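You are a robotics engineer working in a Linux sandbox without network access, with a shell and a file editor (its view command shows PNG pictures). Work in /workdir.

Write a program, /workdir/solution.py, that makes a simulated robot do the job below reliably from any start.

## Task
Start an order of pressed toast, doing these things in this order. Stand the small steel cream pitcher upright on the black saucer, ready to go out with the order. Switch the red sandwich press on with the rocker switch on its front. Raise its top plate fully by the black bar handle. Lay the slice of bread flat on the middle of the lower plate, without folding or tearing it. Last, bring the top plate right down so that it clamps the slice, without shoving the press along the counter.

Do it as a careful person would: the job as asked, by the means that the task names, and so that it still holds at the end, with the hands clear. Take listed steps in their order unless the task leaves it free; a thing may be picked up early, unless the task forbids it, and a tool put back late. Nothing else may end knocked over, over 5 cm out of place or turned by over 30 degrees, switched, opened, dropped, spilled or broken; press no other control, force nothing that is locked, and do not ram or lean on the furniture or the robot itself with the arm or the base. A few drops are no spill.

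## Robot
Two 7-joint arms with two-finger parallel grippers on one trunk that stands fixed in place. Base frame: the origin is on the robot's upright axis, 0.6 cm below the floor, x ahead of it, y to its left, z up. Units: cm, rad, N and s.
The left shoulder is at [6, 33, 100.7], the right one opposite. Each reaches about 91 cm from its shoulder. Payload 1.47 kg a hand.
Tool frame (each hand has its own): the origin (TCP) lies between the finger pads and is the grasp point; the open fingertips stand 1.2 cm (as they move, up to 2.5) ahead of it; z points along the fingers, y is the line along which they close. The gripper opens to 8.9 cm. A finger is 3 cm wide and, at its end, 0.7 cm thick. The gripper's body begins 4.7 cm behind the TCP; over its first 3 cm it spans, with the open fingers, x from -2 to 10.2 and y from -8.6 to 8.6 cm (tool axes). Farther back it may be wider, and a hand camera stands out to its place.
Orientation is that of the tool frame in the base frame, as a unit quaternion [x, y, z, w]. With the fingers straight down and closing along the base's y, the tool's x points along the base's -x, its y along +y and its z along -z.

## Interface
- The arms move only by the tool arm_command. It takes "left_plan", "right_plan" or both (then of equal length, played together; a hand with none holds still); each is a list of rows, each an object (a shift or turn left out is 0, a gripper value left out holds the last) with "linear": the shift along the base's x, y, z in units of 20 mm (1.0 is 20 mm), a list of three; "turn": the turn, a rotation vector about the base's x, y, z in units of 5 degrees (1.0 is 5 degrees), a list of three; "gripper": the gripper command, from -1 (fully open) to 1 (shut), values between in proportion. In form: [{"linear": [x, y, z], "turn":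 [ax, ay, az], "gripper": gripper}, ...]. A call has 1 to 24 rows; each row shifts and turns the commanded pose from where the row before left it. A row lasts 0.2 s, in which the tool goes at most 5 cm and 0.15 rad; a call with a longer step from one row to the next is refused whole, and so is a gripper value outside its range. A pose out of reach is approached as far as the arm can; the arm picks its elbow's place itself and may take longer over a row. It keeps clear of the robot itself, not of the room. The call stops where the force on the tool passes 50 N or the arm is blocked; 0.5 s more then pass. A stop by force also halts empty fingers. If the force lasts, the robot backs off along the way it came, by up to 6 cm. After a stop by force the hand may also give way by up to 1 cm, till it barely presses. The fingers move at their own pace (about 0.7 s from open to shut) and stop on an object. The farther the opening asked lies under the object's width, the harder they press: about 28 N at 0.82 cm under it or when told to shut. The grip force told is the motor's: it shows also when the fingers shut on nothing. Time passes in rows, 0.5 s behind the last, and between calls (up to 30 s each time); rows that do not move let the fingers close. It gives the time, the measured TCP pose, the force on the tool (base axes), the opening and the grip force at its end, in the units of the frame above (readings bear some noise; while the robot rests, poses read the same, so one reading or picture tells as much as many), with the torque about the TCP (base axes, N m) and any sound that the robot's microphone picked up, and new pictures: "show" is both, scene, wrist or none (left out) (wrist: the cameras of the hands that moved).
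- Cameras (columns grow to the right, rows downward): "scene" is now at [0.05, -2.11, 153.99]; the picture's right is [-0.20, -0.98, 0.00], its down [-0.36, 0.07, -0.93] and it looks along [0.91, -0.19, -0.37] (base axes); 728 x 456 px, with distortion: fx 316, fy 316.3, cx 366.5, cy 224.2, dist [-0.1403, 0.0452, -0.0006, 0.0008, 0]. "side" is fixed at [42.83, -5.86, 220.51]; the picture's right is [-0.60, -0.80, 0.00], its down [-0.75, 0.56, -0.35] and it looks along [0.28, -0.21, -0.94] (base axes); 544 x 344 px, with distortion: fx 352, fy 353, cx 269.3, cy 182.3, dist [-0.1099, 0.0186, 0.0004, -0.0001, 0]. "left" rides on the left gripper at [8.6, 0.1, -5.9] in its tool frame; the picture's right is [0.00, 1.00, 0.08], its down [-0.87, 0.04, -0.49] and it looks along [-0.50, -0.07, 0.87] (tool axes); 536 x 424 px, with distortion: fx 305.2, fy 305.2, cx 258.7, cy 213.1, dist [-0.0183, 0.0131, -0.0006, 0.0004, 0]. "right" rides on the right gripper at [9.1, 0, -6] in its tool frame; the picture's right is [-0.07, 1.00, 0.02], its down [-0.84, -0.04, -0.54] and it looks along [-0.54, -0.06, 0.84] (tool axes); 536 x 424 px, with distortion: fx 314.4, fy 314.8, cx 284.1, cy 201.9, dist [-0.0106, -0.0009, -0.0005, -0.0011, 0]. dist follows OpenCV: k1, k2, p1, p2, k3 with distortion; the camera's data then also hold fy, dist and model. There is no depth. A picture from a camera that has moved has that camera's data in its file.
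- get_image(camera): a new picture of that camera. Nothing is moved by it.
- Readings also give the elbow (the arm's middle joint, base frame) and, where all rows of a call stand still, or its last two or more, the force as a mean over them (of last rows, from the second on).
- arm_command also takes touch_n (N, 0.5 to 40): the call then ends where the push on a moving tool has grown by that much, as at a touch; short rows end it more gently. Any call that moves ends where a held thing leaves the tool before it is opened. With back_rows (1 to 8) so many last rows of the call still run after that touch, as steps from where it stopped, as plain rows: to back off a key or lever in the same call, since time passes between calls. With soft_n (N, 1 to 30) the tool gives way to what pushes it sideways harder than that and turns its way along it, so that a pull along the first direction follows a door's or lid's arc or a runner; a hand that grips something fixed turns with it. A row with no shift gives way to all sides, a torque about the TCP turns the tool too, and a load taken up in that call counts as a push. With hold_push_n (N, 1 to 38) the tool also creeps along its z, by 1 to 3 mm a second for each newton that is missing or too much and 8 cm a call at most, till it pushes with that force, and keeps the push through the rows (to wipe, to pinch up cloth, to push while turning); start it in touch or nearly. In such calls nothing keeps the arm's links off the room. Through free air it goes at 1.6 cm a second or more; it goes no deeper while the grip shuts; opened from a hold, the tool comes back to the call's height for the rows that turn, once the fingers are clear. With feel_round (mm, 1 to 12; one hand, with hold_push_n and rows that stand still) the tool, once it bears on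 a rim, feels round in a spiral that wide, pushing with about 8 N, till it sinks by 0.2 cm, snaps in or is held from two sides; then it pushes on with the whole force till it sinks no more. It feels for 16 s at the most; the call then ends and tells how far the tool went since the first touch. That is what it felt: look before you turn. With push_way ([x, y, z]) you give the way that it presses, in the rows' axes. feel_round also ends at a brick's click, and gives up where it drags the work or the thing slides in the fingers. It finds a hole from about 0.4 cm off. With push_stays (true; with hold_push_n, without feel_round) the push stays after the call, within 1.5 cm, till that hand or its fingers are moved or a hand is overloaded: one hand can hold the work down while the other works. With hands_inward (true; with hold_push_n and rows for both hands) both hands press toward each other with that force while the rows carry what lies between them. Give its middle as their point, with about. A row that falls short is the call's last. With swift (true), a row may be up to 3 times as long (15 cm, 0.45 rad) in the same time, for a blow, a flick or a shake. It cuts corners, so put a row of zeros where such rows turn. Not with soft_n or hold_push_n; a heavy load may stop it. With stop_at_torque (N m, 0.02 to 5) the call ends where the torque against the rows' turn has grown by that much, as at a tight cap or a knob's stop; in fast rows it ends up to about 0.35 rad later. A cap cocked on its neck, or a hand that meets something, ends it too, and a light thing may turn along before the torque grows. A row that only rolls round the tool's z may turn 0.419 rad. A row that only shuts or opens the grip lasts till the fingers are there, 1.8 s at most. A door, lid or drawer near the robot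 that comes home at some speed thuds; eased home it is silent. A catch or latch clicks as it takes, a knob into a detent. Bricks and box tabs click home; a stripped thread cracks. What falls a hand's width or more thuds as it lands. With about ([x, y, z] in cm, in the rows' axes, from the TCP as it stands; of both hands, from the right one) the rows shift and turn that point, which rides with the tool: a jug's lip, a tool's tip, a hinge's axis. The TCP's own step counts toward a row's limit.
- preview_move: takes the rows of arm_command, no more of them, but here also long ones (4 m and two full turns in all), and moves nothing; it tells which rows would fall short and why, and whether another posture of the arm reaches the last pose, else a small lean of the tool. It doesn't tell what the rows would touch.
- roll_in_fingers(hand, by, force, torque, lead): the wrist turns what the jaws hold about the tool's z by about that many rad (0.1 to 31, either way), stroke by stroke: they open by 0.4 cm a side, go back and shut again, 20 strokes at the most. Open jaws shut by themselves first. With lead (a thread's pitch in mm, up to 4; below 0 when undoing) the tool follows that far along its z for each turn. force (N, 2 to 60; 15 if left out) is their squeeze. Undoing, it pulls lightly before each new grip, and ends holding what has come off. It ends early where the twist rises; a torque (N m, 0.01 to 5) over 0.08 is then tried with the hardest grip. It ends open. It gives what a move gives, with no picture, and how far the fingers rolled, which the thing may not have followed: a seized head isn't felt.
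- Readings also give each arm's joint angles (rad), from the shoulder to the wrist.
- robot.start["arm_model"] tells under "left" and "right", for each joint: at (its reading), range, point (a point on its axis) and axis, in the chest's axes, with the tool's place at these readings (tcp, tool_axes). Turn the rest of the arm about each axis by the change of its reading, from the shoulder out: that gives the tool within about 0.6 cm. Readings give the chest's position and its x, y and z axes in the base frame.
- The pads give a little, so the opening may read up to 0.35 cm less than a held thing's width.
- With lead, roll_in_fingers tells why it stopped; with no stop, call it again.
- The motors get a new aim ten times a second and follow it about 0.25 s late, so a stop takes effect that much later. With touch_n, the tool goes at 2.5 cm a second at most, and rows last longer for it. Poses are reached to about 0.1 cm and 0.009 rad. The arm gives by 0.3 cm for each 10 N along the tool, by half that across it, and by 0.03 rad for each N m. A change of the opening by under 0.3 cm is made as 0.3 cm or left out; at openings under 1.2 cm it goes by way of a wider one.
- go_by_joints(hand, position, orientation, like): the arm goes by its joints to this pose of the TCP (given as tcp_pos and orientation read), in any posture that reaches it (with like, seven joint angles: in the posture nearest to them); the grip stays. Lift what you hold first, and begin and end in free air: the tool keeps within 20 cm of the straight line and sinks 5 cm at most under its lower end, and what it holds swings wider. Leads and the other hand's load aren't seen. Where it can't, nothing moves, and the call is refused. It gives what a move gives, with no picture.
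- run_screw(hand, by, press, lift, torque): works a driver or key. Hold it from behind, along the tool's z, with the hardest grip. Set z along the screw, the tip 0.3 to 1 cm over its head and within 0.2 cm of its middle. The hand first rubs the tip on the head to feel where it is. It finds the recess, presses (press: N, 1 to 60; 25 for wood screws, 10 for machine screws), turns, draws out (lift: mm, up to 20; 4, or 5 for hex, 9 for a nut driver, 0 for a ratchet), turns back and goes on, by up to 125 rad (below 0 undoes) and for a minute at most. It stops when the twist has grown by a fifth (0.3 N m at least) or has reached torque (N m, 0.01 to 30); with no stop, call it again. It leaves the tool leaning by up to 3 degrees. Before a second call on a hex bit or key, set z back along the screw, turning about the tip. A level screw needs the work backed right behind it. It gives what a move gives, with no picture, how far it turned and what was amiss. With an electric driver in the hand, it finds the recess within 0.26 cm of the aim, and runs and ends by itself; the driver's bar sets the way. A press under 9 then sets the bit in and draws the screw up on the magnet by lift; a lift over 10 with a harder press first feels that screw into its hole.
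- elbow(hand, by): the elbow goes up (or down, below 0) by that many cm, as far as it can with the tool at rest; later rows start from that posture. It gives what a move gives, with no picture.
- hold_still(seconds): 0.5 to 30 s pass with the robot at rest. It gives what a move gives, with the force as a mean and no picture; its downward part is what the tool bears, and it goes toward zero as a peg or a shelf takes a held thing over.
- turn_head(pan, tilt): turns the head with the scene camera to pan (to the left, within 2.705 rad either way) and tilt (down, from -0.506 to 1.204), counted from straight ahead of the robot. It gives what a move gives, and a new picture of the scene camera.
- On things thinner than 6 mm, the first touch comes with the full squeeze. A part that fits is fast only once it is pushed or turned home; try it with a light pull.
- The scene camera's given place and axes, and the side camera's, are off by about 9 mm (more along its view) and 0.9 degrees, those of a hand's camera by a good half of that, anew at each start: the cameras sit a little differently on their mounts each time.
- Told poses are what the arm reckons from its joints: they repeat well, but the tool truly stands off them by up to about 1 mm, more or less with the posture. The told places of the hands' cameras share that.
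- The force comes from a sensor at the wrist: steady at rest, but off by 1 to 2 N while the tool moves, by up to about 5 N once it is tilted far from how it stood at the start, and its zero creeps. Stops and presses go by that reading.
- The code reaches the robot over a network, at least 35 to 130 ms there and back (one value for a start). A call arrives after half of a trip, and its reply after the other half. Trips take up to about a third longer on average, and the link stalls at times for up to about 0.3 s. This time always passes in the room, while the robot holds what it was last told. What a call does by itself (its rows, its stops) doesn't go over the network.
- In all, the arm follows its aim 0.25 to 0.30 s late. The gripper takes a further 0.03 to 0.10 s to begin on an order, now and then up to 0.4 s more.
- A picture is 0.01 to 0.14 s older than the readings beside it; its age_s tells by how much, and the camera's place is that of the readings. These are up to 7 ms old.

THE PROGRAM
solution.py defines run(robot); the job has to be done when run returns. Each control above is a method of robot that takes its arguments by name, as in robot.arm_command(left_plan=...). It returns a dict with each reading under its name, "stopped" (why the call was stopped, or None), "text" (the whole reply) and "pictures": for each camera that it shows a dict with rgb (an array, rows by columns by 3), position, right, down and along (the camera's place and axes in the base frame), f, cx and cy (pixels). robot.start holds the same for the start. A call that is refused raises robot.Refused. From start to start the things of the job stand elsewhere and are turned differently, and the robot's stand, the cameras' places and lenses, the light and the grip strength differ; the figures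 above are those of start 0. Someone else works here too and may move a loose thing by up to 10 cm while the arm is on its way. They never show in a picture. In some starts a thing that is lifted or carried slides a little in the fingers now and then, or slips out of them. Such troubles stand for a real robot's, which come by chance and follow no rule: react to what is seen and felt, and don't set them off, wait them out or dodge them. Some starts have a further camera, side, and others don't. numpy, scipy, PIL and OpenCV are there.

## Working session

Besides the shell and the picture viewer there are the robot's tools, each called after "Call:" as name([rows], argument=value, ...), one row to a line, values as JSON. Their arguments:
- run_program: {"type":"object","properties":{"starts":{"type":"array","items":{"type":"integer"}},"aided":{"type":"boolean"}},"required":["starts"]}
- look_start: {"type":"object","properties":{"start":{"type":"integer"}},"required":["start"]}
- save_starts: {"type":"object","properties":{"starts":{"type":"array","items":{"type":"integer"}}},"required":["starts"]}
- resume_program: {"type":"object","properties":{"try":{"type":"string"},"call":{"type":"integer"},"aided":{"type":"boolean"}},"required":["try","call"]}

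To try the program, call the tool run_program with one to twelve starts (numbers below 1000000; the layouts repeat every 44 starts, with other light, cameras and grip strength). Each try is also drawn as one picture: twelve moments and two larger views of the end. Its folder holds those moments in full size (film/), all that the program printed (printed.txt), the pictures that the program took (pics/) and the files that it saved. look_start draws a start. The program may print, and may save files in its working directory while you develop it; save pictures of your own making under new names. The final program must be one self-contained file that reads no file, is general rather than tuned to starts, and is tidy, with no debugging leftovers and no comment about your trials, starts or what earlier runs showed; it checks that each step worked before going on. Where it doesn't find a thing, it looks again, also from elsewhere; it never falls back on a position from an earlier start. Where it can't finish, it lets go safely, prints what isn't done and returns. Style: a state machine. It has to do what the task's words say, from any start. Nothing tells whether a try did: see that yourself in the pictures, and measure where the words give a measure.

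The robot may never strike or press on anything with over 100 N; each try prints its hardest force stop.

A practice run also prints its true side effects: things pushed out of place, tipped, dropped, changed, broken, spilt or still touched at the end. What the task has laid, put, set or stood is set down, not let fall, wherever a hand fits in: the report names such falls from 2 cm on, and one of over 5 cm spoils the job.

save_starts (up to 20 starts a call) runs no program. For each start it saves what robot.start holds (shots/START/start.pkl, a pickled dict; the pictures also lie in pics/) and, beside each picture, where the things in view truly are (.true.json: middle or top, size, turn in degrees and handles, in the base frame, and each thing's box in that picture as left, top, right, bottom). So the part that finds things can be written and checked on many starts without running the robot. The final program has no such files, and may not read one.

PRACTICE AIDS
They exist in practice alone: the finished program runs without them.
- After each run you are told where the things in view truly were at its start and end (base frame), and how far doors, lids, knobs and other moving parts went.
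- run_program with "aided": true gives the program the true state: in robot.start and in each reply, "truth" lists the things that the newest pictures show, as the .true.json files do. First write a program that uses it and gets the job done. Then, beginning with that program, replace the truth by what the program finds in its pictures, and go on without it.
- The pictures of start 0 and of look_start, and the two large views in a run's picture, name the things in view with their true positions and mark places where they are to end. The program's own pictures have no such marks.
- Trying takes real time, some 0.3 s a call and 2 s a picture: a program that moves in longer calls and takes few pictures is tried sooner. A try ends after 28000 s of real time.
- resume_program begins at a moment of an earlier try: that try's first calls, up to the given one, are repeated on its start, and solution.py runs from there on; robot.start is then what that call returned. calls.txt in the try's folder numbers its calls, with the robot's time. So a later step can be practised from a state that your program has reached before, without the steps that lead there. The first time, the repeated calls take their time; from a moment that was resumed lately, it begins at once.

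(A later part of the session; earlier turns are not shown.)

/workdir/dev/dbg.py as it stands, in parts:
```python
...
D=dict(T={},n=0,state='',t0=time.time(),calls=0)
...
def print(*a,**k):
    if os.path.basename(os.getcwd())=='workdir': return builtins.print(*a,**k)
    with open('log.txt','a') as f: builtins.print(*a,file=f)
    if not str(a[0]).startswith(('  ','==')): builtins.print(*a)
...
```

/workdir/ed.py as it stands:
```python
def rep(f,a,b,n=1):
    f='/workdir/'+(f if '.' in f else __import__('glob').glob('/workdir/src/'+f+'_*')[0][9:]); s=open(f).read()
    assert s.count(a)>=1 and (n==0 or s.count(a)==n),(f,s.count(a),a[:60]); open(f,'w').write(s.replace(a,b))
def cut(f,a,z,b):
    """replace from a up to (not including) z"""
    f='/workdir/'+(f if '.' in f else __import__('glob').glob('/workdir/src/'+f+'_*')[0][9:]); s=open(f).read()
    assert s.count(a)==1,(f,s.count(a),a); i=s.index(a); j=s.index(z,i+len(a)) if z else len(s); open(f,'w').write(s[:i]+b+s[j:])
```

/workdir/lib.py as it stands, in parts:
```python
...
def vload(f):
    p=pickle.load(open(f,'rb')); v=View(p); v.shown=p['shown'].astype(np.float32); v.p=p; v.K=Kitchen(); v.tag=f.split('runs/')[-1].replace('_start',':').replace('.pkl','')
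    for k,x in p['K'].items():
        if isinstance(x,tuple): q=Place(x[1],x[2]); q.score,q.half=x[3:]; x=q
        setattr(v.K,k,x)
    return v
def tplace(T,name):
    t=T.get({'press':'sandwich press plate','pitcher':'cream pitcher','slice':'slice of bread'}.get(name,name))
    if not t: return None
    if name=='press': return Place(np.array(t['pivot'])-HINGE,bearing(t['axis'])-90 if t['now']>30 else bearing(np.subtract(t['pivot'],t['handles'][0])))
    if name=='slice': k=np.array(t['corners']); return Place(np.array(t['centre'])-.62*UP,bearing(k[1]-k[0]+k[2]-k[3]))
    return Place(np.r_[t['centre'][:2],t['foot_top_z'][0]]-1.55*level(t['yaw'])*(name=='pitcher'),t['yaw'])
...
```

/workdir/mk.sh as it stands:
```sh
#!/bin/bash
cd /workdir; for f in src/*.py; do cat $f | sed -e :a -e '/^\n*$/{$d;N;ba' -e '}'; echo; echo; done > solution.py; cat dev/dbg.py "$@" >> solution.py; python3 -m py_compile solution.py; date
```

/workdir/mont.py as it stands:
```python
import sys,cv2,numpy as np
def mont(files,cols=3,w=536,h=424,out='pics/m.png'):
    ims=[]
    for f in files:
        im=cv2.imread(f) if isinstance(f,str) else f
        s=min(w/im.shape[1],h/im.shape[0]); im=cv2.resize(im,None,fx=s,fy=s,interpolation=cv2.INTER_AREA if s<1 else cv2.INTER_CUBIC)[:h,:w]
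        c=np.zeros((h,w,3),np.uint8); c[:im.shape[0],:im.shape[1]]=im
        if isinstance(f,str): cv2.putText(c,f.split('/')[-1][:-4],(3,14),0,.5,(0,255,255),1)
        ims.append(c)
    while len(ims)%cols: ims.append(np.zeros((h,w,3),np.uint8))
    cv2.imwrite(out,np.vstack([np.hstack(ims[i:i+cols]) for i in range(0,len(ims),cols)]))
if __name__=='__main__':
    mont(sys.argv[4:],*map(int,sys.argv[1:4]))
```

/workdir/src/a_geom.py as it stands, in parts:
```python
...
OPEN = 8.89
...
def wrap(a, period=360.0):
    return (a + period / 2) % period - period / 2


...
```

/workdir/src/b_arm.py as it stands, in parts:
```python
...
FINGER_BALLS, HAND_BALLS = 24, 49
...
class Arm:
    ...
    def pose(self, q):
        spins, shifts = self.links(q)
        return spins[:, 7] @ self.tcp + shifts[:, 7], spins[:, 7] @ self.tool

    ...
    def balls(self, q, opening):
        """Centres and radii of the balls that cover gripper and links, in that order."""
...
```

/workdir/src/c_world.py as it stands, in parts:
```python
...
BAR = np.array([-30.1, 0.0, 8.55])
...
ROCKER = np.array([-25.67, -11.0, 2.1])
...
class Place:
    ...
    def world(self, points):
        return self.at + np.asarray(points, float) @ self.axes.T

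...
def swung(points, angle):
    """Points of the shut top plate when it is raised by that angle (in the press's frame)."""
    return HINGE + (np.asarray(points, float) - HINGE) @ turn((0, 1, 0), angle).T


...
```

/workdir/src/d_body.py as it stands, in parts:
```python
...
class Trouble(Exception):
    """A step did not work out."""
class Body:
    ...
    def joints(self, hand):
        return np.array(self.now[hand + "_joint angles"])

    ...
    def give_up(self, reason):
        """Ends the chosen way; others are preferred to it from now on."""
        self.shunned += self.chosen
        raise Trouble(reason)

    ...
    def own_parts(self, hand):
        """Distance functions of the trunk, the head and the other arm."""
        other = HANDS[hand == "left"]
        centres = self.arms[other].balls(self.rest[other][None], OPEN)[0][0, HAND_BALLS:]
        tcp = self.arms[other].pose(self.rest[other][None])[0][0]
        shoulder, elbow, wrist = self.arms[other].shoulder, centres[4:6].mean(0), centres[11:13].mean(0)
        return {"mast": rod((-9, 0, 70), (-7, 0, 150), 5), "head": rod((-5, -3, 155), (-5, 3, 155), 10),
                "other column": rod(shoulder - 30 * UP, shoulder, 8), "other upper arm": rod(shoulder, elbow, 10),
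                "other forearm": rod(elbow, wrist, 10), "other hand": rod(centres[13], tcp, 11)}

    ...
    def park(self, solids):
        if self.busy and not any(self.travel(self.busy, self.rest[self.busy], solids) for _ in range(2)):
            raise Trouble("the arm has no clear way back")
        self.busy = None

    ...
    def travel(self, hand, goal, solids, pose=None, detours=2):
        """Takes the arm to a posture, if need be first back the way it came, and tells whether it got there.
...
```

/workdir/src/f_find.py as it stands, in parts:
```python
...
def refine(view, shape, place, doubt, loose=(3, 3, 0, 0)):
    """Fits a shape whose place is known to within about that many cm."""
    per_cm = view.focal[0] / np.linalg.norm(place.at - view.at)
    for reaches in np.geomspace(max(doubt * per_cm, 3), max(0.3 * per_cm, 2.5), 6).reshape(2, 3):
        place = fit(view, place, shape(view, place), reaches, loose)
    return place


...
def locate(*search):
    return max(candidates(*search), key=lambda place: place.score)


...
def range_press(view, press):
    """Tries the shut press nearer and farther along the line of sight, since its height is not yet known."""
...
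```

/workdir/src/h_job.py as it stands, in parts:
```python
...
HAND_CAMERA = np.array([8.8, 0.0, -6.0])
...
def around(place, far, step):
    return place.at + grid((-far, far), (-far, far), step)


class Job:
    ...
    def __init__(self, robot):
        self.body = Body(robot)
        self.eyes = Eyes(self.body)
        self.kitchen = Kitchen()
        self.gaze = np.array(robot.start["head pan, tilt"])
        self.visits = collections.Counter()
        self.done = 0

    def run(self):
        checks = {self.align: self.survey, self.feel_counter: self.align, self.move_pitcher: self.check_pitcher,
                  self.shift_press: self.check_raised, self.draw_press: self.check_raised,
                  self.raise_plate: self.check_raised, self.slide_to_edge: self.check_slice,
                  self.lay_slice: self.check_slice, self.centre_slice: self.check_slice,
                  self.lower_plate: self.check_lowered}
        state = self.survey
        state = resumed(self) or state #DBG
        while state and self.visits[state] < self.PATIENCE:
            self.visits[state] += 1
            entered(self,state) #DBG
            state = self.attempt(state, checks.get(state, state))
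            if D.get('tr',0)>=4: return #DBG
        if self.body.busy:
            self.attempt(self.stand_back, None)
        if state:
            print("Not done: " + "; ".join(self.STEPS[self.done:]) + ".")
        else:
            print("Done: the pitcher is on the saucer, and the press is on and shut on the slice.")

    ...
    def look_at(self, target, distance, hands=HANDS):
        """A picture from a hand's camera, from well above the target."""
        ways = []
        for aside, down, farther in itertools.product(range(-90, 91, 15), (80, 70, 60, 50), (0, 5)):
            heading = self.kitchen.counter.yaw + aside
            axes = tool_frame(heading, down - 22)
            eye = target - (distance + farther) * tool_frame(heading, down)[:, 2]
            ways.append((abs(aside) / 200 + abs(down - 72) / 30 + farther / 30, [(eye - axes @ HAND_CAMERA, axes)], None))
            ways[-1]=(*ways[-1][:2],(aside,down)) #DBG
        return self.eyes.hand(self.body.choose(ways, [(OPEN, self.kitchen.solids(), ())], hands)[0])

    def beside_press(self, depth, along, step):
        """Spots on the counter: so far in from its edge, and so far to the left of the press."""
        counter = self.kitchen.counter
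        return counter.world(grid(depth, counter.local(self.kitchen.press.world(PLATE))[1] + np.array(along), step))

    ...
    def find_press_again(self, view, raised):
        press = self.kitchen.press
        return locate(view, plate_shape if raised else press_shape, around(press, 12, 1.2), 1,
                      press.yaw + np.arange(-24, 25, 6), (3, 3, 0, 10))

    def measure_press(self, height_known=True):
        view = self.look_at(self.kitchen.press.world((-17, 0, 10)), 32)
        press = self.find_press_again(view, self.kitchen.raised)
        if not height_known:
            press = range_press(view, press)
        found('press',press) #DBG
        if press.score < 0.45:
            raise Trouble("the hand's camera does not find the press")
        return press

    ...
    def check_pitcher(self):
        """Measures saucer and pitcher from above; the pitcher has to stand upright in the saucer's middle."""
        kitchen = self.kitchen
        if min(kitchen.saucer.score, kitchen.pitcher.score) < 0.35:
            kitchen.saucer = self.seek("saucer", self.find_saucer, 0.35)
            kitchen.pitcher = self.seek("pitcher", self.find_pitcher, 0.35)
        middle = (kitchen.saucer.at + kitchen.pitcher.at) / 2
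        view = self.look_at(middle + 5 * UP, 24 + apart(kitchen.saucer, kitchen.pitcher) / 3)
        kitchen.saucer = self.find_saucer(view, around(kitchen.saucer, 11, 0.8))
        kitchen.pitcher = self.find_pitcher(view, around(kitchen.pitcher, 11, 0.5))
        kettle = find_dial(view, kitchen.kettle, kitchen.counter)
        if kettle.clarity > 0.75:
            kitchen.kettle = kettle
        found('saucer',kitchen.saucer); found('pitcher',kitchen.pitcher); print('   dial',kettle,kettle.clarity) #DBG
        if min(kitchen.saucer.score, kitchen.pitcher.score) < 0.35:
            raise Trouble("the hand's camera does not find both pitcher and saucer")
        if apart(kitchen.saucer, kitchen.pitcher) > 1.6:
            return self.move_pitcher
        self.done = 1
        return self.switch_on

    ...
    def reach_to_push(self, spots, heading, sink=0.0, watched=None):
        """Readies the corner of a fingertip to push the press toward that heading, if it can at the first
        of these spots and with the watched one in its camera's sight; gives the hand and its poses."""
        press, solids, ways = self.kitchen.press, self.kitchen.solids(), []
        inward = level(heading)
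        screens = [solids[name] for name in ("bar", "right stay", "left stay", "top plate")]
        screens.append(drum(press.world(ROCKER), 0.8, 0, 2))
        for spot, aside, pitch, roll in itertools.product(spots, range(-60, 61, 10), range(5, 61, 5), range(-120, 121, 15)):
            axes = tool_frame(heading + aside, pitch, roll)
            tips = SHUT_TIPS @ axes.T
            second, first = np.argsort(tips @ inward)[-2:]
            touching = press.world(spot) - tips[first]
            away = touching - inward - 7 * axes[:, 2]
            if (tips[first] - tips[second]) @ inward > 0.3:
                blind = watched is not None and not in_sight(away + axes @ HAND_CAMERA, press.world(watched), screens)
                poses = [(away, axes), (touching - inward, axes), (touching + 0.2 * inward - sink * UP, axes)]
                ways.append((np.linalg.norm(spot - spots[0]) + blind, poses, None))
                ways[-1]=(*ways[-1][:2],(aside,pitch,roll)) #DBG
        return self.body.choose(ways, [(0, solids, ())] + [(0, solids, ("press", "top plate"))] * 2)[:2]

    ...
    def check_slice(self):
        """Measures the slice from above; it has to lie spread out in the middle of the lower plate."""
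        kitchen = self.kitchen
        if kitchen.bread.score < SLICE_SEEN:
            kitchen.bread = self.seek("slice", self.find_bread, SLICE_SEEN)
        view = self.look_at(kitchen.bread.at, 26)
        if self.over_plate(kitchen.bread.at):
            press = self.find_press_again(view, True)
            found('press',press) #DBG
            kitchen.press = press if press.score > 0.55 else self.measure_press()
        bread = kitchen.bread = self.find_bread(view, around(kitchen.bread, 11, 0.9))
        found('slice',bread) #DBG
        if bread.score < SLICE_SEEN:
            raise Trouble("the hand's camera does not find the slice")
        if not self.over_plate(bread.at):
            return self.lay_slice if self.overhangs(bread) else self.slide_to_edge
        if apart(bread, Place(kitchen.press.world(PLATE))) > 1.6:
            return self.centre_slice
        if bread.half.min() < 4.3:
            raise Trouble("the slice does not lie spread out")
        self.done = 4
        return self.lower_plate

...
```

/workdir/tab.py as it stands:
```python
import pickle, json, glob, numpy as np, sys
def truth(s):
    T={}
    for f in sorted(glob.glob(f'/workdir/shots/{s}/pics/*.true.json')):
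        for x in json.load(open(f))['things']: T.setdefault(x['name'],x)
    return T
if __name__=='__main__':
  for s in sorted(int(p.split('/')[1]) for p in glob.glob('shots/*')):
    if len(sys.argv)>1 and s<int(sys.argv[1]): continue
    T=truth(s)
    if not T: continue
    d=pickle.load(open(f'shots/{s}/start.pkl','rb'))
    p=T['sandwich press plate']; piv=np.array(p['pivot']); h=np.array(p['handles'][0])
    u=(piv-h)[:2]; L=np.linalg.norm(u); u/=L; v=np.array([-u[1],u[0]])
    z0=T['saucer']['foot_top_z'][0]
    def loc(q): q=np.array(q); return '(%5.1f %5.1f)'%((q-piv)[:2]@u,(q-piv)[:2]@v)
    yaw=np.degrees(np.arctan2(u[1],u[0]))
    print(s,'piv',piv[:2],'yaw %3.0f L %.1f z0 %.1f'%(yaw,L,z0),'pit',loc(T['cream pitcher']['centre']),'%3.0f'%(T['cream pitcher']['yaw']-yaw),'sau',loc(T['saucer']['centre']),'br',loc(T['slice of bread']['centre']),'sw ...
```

```bash
cd /workdir && export OMP_NUM_THREADS=1 OPENBLAS_NUM_THREADS=1; python3 - <<'E'
from ed import *
rep('d','''        if self.busy and not any(self.travel(self.busy, self.rest[self.busy], solids) for _ in range(2)):
            raise Trouble("the arm has no clear way back")
''','''        """Takes the busy hand back to its place of rest, if it can in the posture that it had there."""
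        hand = self.busy
        if hand and not any(self.travel(hand, self.rest[hand], solids) for _ in range(2)):
            if np.linalg.norm(self.arms[hand].pose(self.rest[hand][None])[0] - self.pose(hand)[0]) > 3:
                raise Trouble("the arm has no clear way back")
''')
rep('d','''        centres = self.arms[other].balls(self.rest[other][None], OPEN)[0][0, HAND_BALLS:]
        tcp = self.arms[other].pose(self.rest[other][None])[0][0]
''','''        q = self.rest[other] if self.busy == other else self.joints(other)
        centres, tcp = self.arms[other].balls(q[None], OPEN)[0][0, HAND_BALLS:], self.arms[other].pose(q[None])[0][0]
''')
E
cat > t38.py <<'E'
from lib import *
import multiprocessing, os
fs=[]
for d in sorted(glob.glob('runs/04[2-9]*')):
    fs+=sorted(glob.glob(d+'/v*_switch_on_[lr]*'))[:1]+sorted(glob.glob(d+'/v*_check_raised_[lr]*'))[-1:]
def one(f):
    v=vload(f); T=v.p['truth']; K=v.K
    if 'sandwich press plate' not in T: return None
    t=tplace(T,'press'); up=T['sandwich press plate']['now']>30
    if up!=bool(K.raised): return None
    P=swung(BAR,100) if up else ROCKER
    o=[]
    p0=locate(v, plate_shape if up else press_shape, around(K.press, 4, 1.2), 1, K.press.yaw + np.arange(-6, 7, 6), (3, 3, 0, 10),2)
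    for h in (0,.15,.5):
        a=refine(v,plate_shape if up else press_shape,p0,1,(3,3,h,10))
        o.append(np.r_[(a.world(P)-t.world(P))@t.axes,wrap(a.yaw-t.yaw),a.score])
    return v.tag,up,np.array(o)
with multiprocessing.Pool(2) as P: R=[r for r in P.map(one,fs) if r]
for up in (0,1):
  A=np.array([r[2] for r in R if r[1]==up]); print(len(A))
  for k in range(3): print(up,k,'mean',A[:,k].mean(0),'sd',A[:,k].std(0),'max',abs(A[:,k]).max(0),'minscore',A[:,k,4].min().round(2))
E
python3 t38.py
```

```text
39
0 0 mean [-0.01  0.03  0.01 -0.12  0.67] sd [0.22 0.16 0.08 0.34 0.08] max [0.57 0.42 0.22 0.95 0.79] minscore 0.44
0 1 mean [-0.    0.04 -0.05 -0.09  0.73] sd [0.2  0.17 0.16 0.29 0.06] max [0.44 0.47 0.44 0.56 0.8 ] minscore 0.49
0 2 mean [ 0.    0.04 -0.05 -0.08  0.73] sd [0.2  0.17 0.17 0.29 0.06] max [0.44 0.47 0.45 0.55 0.8 ] minscore 0.49
32
1 0 mean [ 0.11 -0.06  0.02 -0.09  0.85] sd [0.22 0.26 0.07 0.56 0.09] max [0.68 0.75 0.22 1.67 0.94] minscore 0.61
1 1 mean [ 0.1  -0.03  0.01 -0.02  0.89] sd [0.22 0.21 0.15 0.4  0.06] max [0.79 0.46 0.4  0.87 0.96] minscore 0.71
1 2 mean [ 0.1  -0.03  0.01 -0.02  0.89] sd [0.21 0.21 0.16 0.41 0.06] max [0.78 0.47 0.42 0.9  0.96] minscore 0.71
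```

```bash
cd /workdir && export OMP_NUM_THREADS=1 OPENBLAS_NUM_THREADS=1; python3 - <<'E'
from ed import *
rep('h','''        self.visits = collections.Counter()
''','''        self.visits = collections.Counter()
        self.vain_looks = []
''')
rep('h','''        """A picture from a hand's camera, from well above the target."""''','''        """A picture from a hand's camera, from well above the target and away from where a look was in vain."""''')
rep('h','''            ways.append((abs(aside) / 200 + abs(down - 72) / 30 + farther / 30, [(eye - axes @ HAND_CAMERA, axes)], None))
''','''            cost = abs(aside) / 200 + abs(down - 72) / 30 + farther / 30
            cost += sum(np.exp(-np.linalg.norm(eye - vain) / 10) for vain in self.vain_looks)
            ways.append((cost, [(eye - axes @ HAND_CAMERA, axes)], None))
''')
rep('h','''    def beside_press(self''','''    def miss(self, view, name):
        self.vain_looks.append(view.at)
        self.body.give_up(f"the hand's camera does not find {name}")

    def beside_press(self''')
rep('h','''    def measure_press(self, height_known=True):
        view = self.look_at(self.kitchen.press.world((-17, 0, 10)), 32)
        press = self.find_press_again(view, self.kitchen.raised)
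        if not height_known:
            press = range_press(view, press)
''','''    def find_press_below(self, view):
        """The last fit leaves the height free, since a hand's camera may be a little nearer or farther than is told."""
        raised = self.kitchen.raised
        press = refine(view, plate_shape if raised else press_shape, self.find_press_again(view, raised), 1, (3, 3, 0.5, 10))
        press.at[2] = self.kitchen.height
        return press

    def measure_press(self, height_known=True):
        view = self.look_at(self.kitchen.press.world((-17, 0, 10)), 32)
        press = self.find_press_below(view) if height_known else range_press(view, self.find_press_again(view, False))
''')
rep('h','''raise Trouble("the hand's camera does not find the press")''','''self.miss(view, "the press")''')
rep('h','''raise Trouble("the hand's camera does not find both pitcher and saucer")''','''self.miss(view, "both pitcher and saucer")''')
rep('h','''raise Trouble("the hand's camera does not find the slice")''','''self.miss(view, "the slice")''')
rep('h','''raise Trouble("the slice does not lie spread out")''','''self.miss(view, "the slice spread out")''')
rep('h','''press = self.find_press_again(view, True)''','''press = self.find_press_below(view)''')
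E
sed -n '125,206p' src/f_find.py; cat sw.sh; for r in 046 047 048; do ./sw.sh $r; done | cut -c1-200
```

```text
def find_counter(view, press):
    """The counter's front edge, at the point level with the left side of the black dispenser."""
    spots = press.world(xyz(np.arange(-60, -22), 0, 0))
    counter = locate(view, counter_shape, spots, 1.5, press.yaw + np.arange(-40, 41, 2), (5, 5, 0, 5))
    along = counter.local(press.world(PLATE))[1] - np.arange(0, 45, 0.5)
    dark = np.ma.median(np.ma.masked_invalid(view.read(view.dark, counter.world(xyz(60, along[:, None], np.arange(6, 20))))), 1)
    black = ndimage.binary_opening((dark > dark.min() + 0.7).filled(True), np.ones(12))
    counter.at = counter.world((0, min(along[black.argmax()] + 1.2, along[0] - 12), 0))
    return counter


def find_tray(view, counter):
    """The point of the counter's front edge that is level with the dispenser's left side, told by its black tray."""
    spots = counter.world(xyz(0, np.arange(-3, 3, 0.05), 0))
    fall = contrast(view, view.dark, 0.8, np.arange(36, 44, 0.2)[:, None] * counter.axes[:, 0], 0.2 * counter.axes[:, 1], spots)
    return spots[fall.argmax()] + TRAY_INSET * counter.axes[:, 1] if fall.max() > 0.25 else counter.at


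def find_dial(view, kettle, counter):
    """The soup kettle's place with x toward the black dial on its front, and how clearly that shows."""
    headings = counter.yaw + np.arange(114, 247)
    headings = headings[np.abs(wrap(headings - bearing(view.at - kettle.at))) < 85]
    band = (KETTLE_RADIUS + 0.3) * level(headings)[:, None] + xyz(0, 0, DIAL_HEIGHT + np.linspace(-1.2, 1.2, 6))
    shade = np.ma.masked_invalid(view.read(view.dark, kettle.at + band))
    clarity = ndimage.uniform_filter1d((shade - np.ma.median(shade)).filled(0).mean(1), 13)
    kettle = Place(kettle.at, headings[clarity.argmax()])
    kettle.clarity = clarity.max()
    return kettle


def find_ear(view, pitcher):
    """The heading of the pitcher's ear, at which the picture is streaked along its loop, and how clearly it is."""
    corners = np.array([(3.9, 7.75), (5.9, 7.55), (6.55, 6.6), (6.1, 3.7), (4.4, 2.7)])
    loop = np.vstack([np.linspace(a, b, n, endpoint=False) for a, b, n in zip(corners, corners[1:], (10, 3, 6, 4))])
    headings = np.arange(0, 360, 3)
    points = pitcher.at + loop[:, :1] * level(headings)[:, None] + loop[:, 1:] * UP
    along, ray = unit(np.gradient(points, axis=1)), unit(points - view.at)
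    across = unit(np.cross(along, ray))
    patch = points + np.arange(-0.45, 0.5, 0.1)[:, None, None, None] * across
    steep = [np.abs(view.read(view.dark, patch + 0.12 * way) - view.read(view.dark, patch - 0.12 * way)).mean(0)
             for way in (across, np.cross(across, ray))]
    body = drum(pitcher.at, PITCHER_RIM + 0.4, 0, PITCHER_HEIGHT + 0.3)
    free = body(points + np.arange(-12, 12)[:, None, None, None] * ray).min(0) > 0
    streaks = np.nan_to_num((steep[0] - steep[1]) / (steep[0] + 0.08)) * free
    clarity = ndimage.uniform_filter1d(streaks.mean(1), 3, mode="wrap")
    return float(headings[clarity.argmax()]), clarity.max()


def measure_bread(view, place):
    """The rectangle round the slice's crust: a place whose x is along its length, with its half sizes.
    It scores by how much of the crust shows, and by how evenly pale the crumb is inside it."""
    out = level(np.arange(0, 360, 4))
    radii = np.arange(3, 8.5, 0.1)
    profile = view.read(view.crumb, place.at + BREAD_THICKNESS * UP + radii[:, None] * out[:, None])
    fall = np.nan_to_num(profile[:, :-3] - profile[:, 3:])
    steep = (fall > 0.3 * np.percentile(fall.max(1), 75)) & (fall == ndimage.maximum_filter1d(fall, 5))
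    seen = steep.any(1)
    if seen.mean() < 0.3:
        return Place(place.at)
    radius = ndimage.median_filter(radii[steep.argmax(1)][seen], 5, mode="wrap") + 0.35
    crust = radius[:, None] * out[seen]
    yaws = np.arange(-90, 90)
    spans = np.ptp(crust @ level(yaws).T, axis=0)
    k = (spans * np.roll(spans, 90) + 1e-3 * np.roll(spans, 90)).argmin()
    axes = turn(UP, yaws[k])
    low, high = (crust @ axes).min(0), (crust @ axes).max(0)
    bread = Place(place.at + axes @ (low + high) / 2, yaws[k])
    inside = np.nan_to_num(view.read(view.pale, bread.world(grid((-3.5, 3.6), (-3, 3.1), 0.5) + BREAD_THICKNESS * UP)))
    rim = np.nan_to_num(view.read(view.pale, place.at + crust + BREAD_THICKNESS * UP))
    bread.half = (high - low)[:2] / 2
    bread.score = seen.mean() * np.mean(inside > max(np.percentile(inside, 85) - 0.45, np.median(rim) + 0.2))
    return bread


def lamp_is_lit(view, press):
    """The lamp beside the rocker shows as a small spot that is far brighter than all round it."""
    spots = LAMP + grid((-0.9, 1), (-0.9, 1), 0.1)[:, [2, 0, 1]]
    halo = view.read(view.rgb[..., 1], press.world(spots[:, None] + ring(0.65, 0, 12)[:, [2, 0, 1]]))
    glow = view.read(view.rgb[..., 1], press.world(spots)) - np.nan_to_num(halo).max(1)
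    print('   lamp',np.nan_to_num(glow).max(),np.isnan(glow).mean()) #DBG
    return np.nan_to_num(glow).max() > 70

#!/bin/bash
for d in runs/$1*; do awk -v d=$(basename $d) '/^== switch_on/{on++} /^== check_raised/{on=9} on==1&&/chose.*\(.*,.*,.*\)/{split($0,a,"["); s=$3 a[2]} on==1&&/pushed/{n++; last=$0} on==1&&/lamp/{l=$2} on==1&&/click/{c++} END{print d,n,c,l,s,last}' $d/log.txt; done | tr -s ' '
046_start105 1 1 198.0075 4.39(50, 20, -30)] pushed 0.2 [-6.94 -4.12 3.7 ] [ 0.95 -0.07 -0.17]
046_start112 2 1 182.89603 9.25(30, 55, -45)] pushed 0.4 [-7.92 0.82 3.9 ] [ 1.12 -0.09 -0.2 ]
046_start119 0.0124053955 8.21(60, 45, 105)] 
046_start138 
046_start139 2 1 209.82661 4.33(30, 20, -45)] pushed 0.4 [-5.58 -0.49 1.9 ] [ 1.45 -0.09 -0.37]
046_start142 1 1 210.64168 3.91(30, 20, -45)] pushed 0.2 [-0.07 0.67 0.1 ] [ 1.35 0.12 -0.22]
046_start143 1 1 191.41101 3.95(50, 20, -30)] pushed 0.2 [-3.42 -0.83 1. ] [ 1.07 0.01 -0.17]
046_start159 2 1 197.25189 2.44(30, 20, -45)] pushed 0.4 [-0.96 -0.29 0.3 ] [ 1.54 -0.03 -0.4 ]
046_start160 1 1 208.4725 3.5(40, 20, -45)] pushed 0.2 [2.17 0.89 0. ] [ 1.04 -0.07 -0.22]
046_start164 1 1 206.28012 6.3(30, 30, -60)] pushed 0.2 [-0.38 0.12 0.4 ] [ 1.16 0.03 -0.16]
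046_start178 1 1 202.45818 2.26(50, 15, -30)] pushed 0.2 [ 0.21 0.3 -0.3 ] [ 1.09 -0.02 -0.21]
046_start189 2 1 180.6181 2.22(40, 15, -30)] pushed 0.4 [-7.59 0.31 3.4 ] [ 1.42 0.01 -0.31]
047_start105 4 1 221.50352 3.85(10, 35, 120)] pushed 0.8 [-9.07 4.31 9.9 ] [ 1.07 -0.08 -0.1 ]
047_start112 2 1 183.2553 7.18(30, 50, -30)] pushed 0.4 [-6.74 -0.45 5.3 ] [ 1.07 -0.13 -0.11]
047_start118 1 1 203.61209 2.01(30, 5, -30)] pushed 0.2 [-5.44 -2.13 0.5 ] [ 0.76 -0.02 -0.09]
047_start119 6.57(40, 50, -15)] 
047_start138 4 4.6223907 5.42(60, 25, -30)] pushed 0.8 [-3.31 -1.99 2.1 ] [ 1.93 -0.06 -0.69]
047_start156 3 1 158.12212 7.36(30, 50, -30)] pushed 0.6 [-12.58 -0.12 12.5 ] [ 1.19 -0.06 -0.09]
047_start201 1 1 213.84116 2.35(20, 10, -45)] pushed 0.2 [-0.2 -0.01 0.7 ] [ 1.14 0.08 -0.29]
047_start75 4 1 94.07093 6.42(40, 50, -15)] pushed 0.8 [-20.64 0.12 17.1 ] [1.62 0.03 0.01]
048_start149 3 1 216.97557 4.21(-30, 5, 30)] pushed 0.6 [-4.89 0.35 1.8 ] [ 1.15 -0.05 -0.49]
048_start163 4 1 221.52731 5.76(-30, 5, 30)] pushed 0.8 [-11.64 7.46 11. ] [ 1.28 -0.06 -0.2 ]
048_start182 8 6.7267227 5.86(60, 25, -30)] pushed 0.8 [-5.2 -0.83 2.5 ] [ 2.26 -0.1 -0.66]
048_start200 1 1 200.1298 9.42(30, 35, -60)] pushed 0.2 [-0.6 0.24 -0.1 ] [ 1.43 -0.06 -0.22]
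048_start52 1 187.0366 3.86(50, 20, -30)] 
048_start63 
048_start76 1 194.78745 6.96(30, 30, -60)] 
048_start77 2 1 204.03345 2.35(30, 10, -30)] pushed 0.4 [-4. 0.71 2.5 ] [ 1.41 -0.13 -0.24]
048_start88 2 1 167.64359 2.17(50, 5, -15)] pushed 0.4 [-9.6 -0.31 5. ] [ 0.74 -0.01 -0.24]
048_start95 1 1 42.474663 8.07(40, 35, -45)] pushed 0.2 [-7.06 -0.13 3.1 ] [ 0.83 0.01 -0.2 ]
```

```bash
cd /workdir && export OMP_NUM_THREADS=1 OPENBLAS_NUM_THREADS=1; python3 - <<'E'
from ed import *
rep('h','''np.linalg.norm(spot - spots[0]) + blind, poses''','''np.linalg.norm(spot - spots[0]) + blind + 1.5 * (abs(aside) > 50), poses''')
rep('h',"if D.get('tr',0)>=4: return","if D.get('tr',0)>=7: return")
E
./mk.sh; timeout 500 python3 dry.py 3 2>&1 | tail -25 | cut -c1-160
```

```text
START 3 counter yaw 2 robot [-46.  40.]
settle   rest left 0.45 22.3 19.0 [ 0.51 -0.48 -0.29  1.61  0.    0.69  0.  ]
settle   rest right 1.06 12.6 11.7 [ 1.16 -0.35 -0.22  1.33  0.    0.5   0.  ]
look right 0.18 [(0, 70)] [ 0.05 -0.6   0.2   2.19 -0.04  0.82  0.22]
feel right 1.35 [(12, 0, 65)] [ 0.96  0.31  0.05  1.61 -0.44  1.01 -0.4 ]
pitch right 0.21 [(0, 70)] [ 1.7   0.49 -1.02  1.31 -0.12  1.03  0.85]
pitch left 3.51 [(-60, 65, 7.4)] [ 0.28  0.63  0.02  1.04  0.3   1.16 -0.78]
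switch right 5.58 [(30, 20, -45)] [ 1.55 -0.74 -2.14  2.06 -2.27 -0.86  0.1 ]
headroom 5.2
raise right 3.7 (0, 20, 25, 90, 0, 0.5) [ 0.07 -0.79  0.13  2.86  2.32  0.24 -0.73]
slide left 1.79 [(<[47.36  3.86 91.3 ] 92.5>, 2.459742464055438, 90)] [ 0.49  0.45 -0.    1.16  0.    1.53  1.04]
lay right 1.06 [(-15, 20, -90, -45, 7)] [ 1.23  0.   -0.05  2.12 -1.1   1.14  0.39]
check right 0.22 [(0, 70)] [ 0.57 -0.44 -0.26  2.33 -0.53  0.57  0.61]
lower right 3.58 (0, 20, 25, 90, 0, 0.5) [-0.15  0.42  0.51  1.19 -0.18  0.45  1.56]
park
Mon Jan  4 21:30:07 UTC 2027
```

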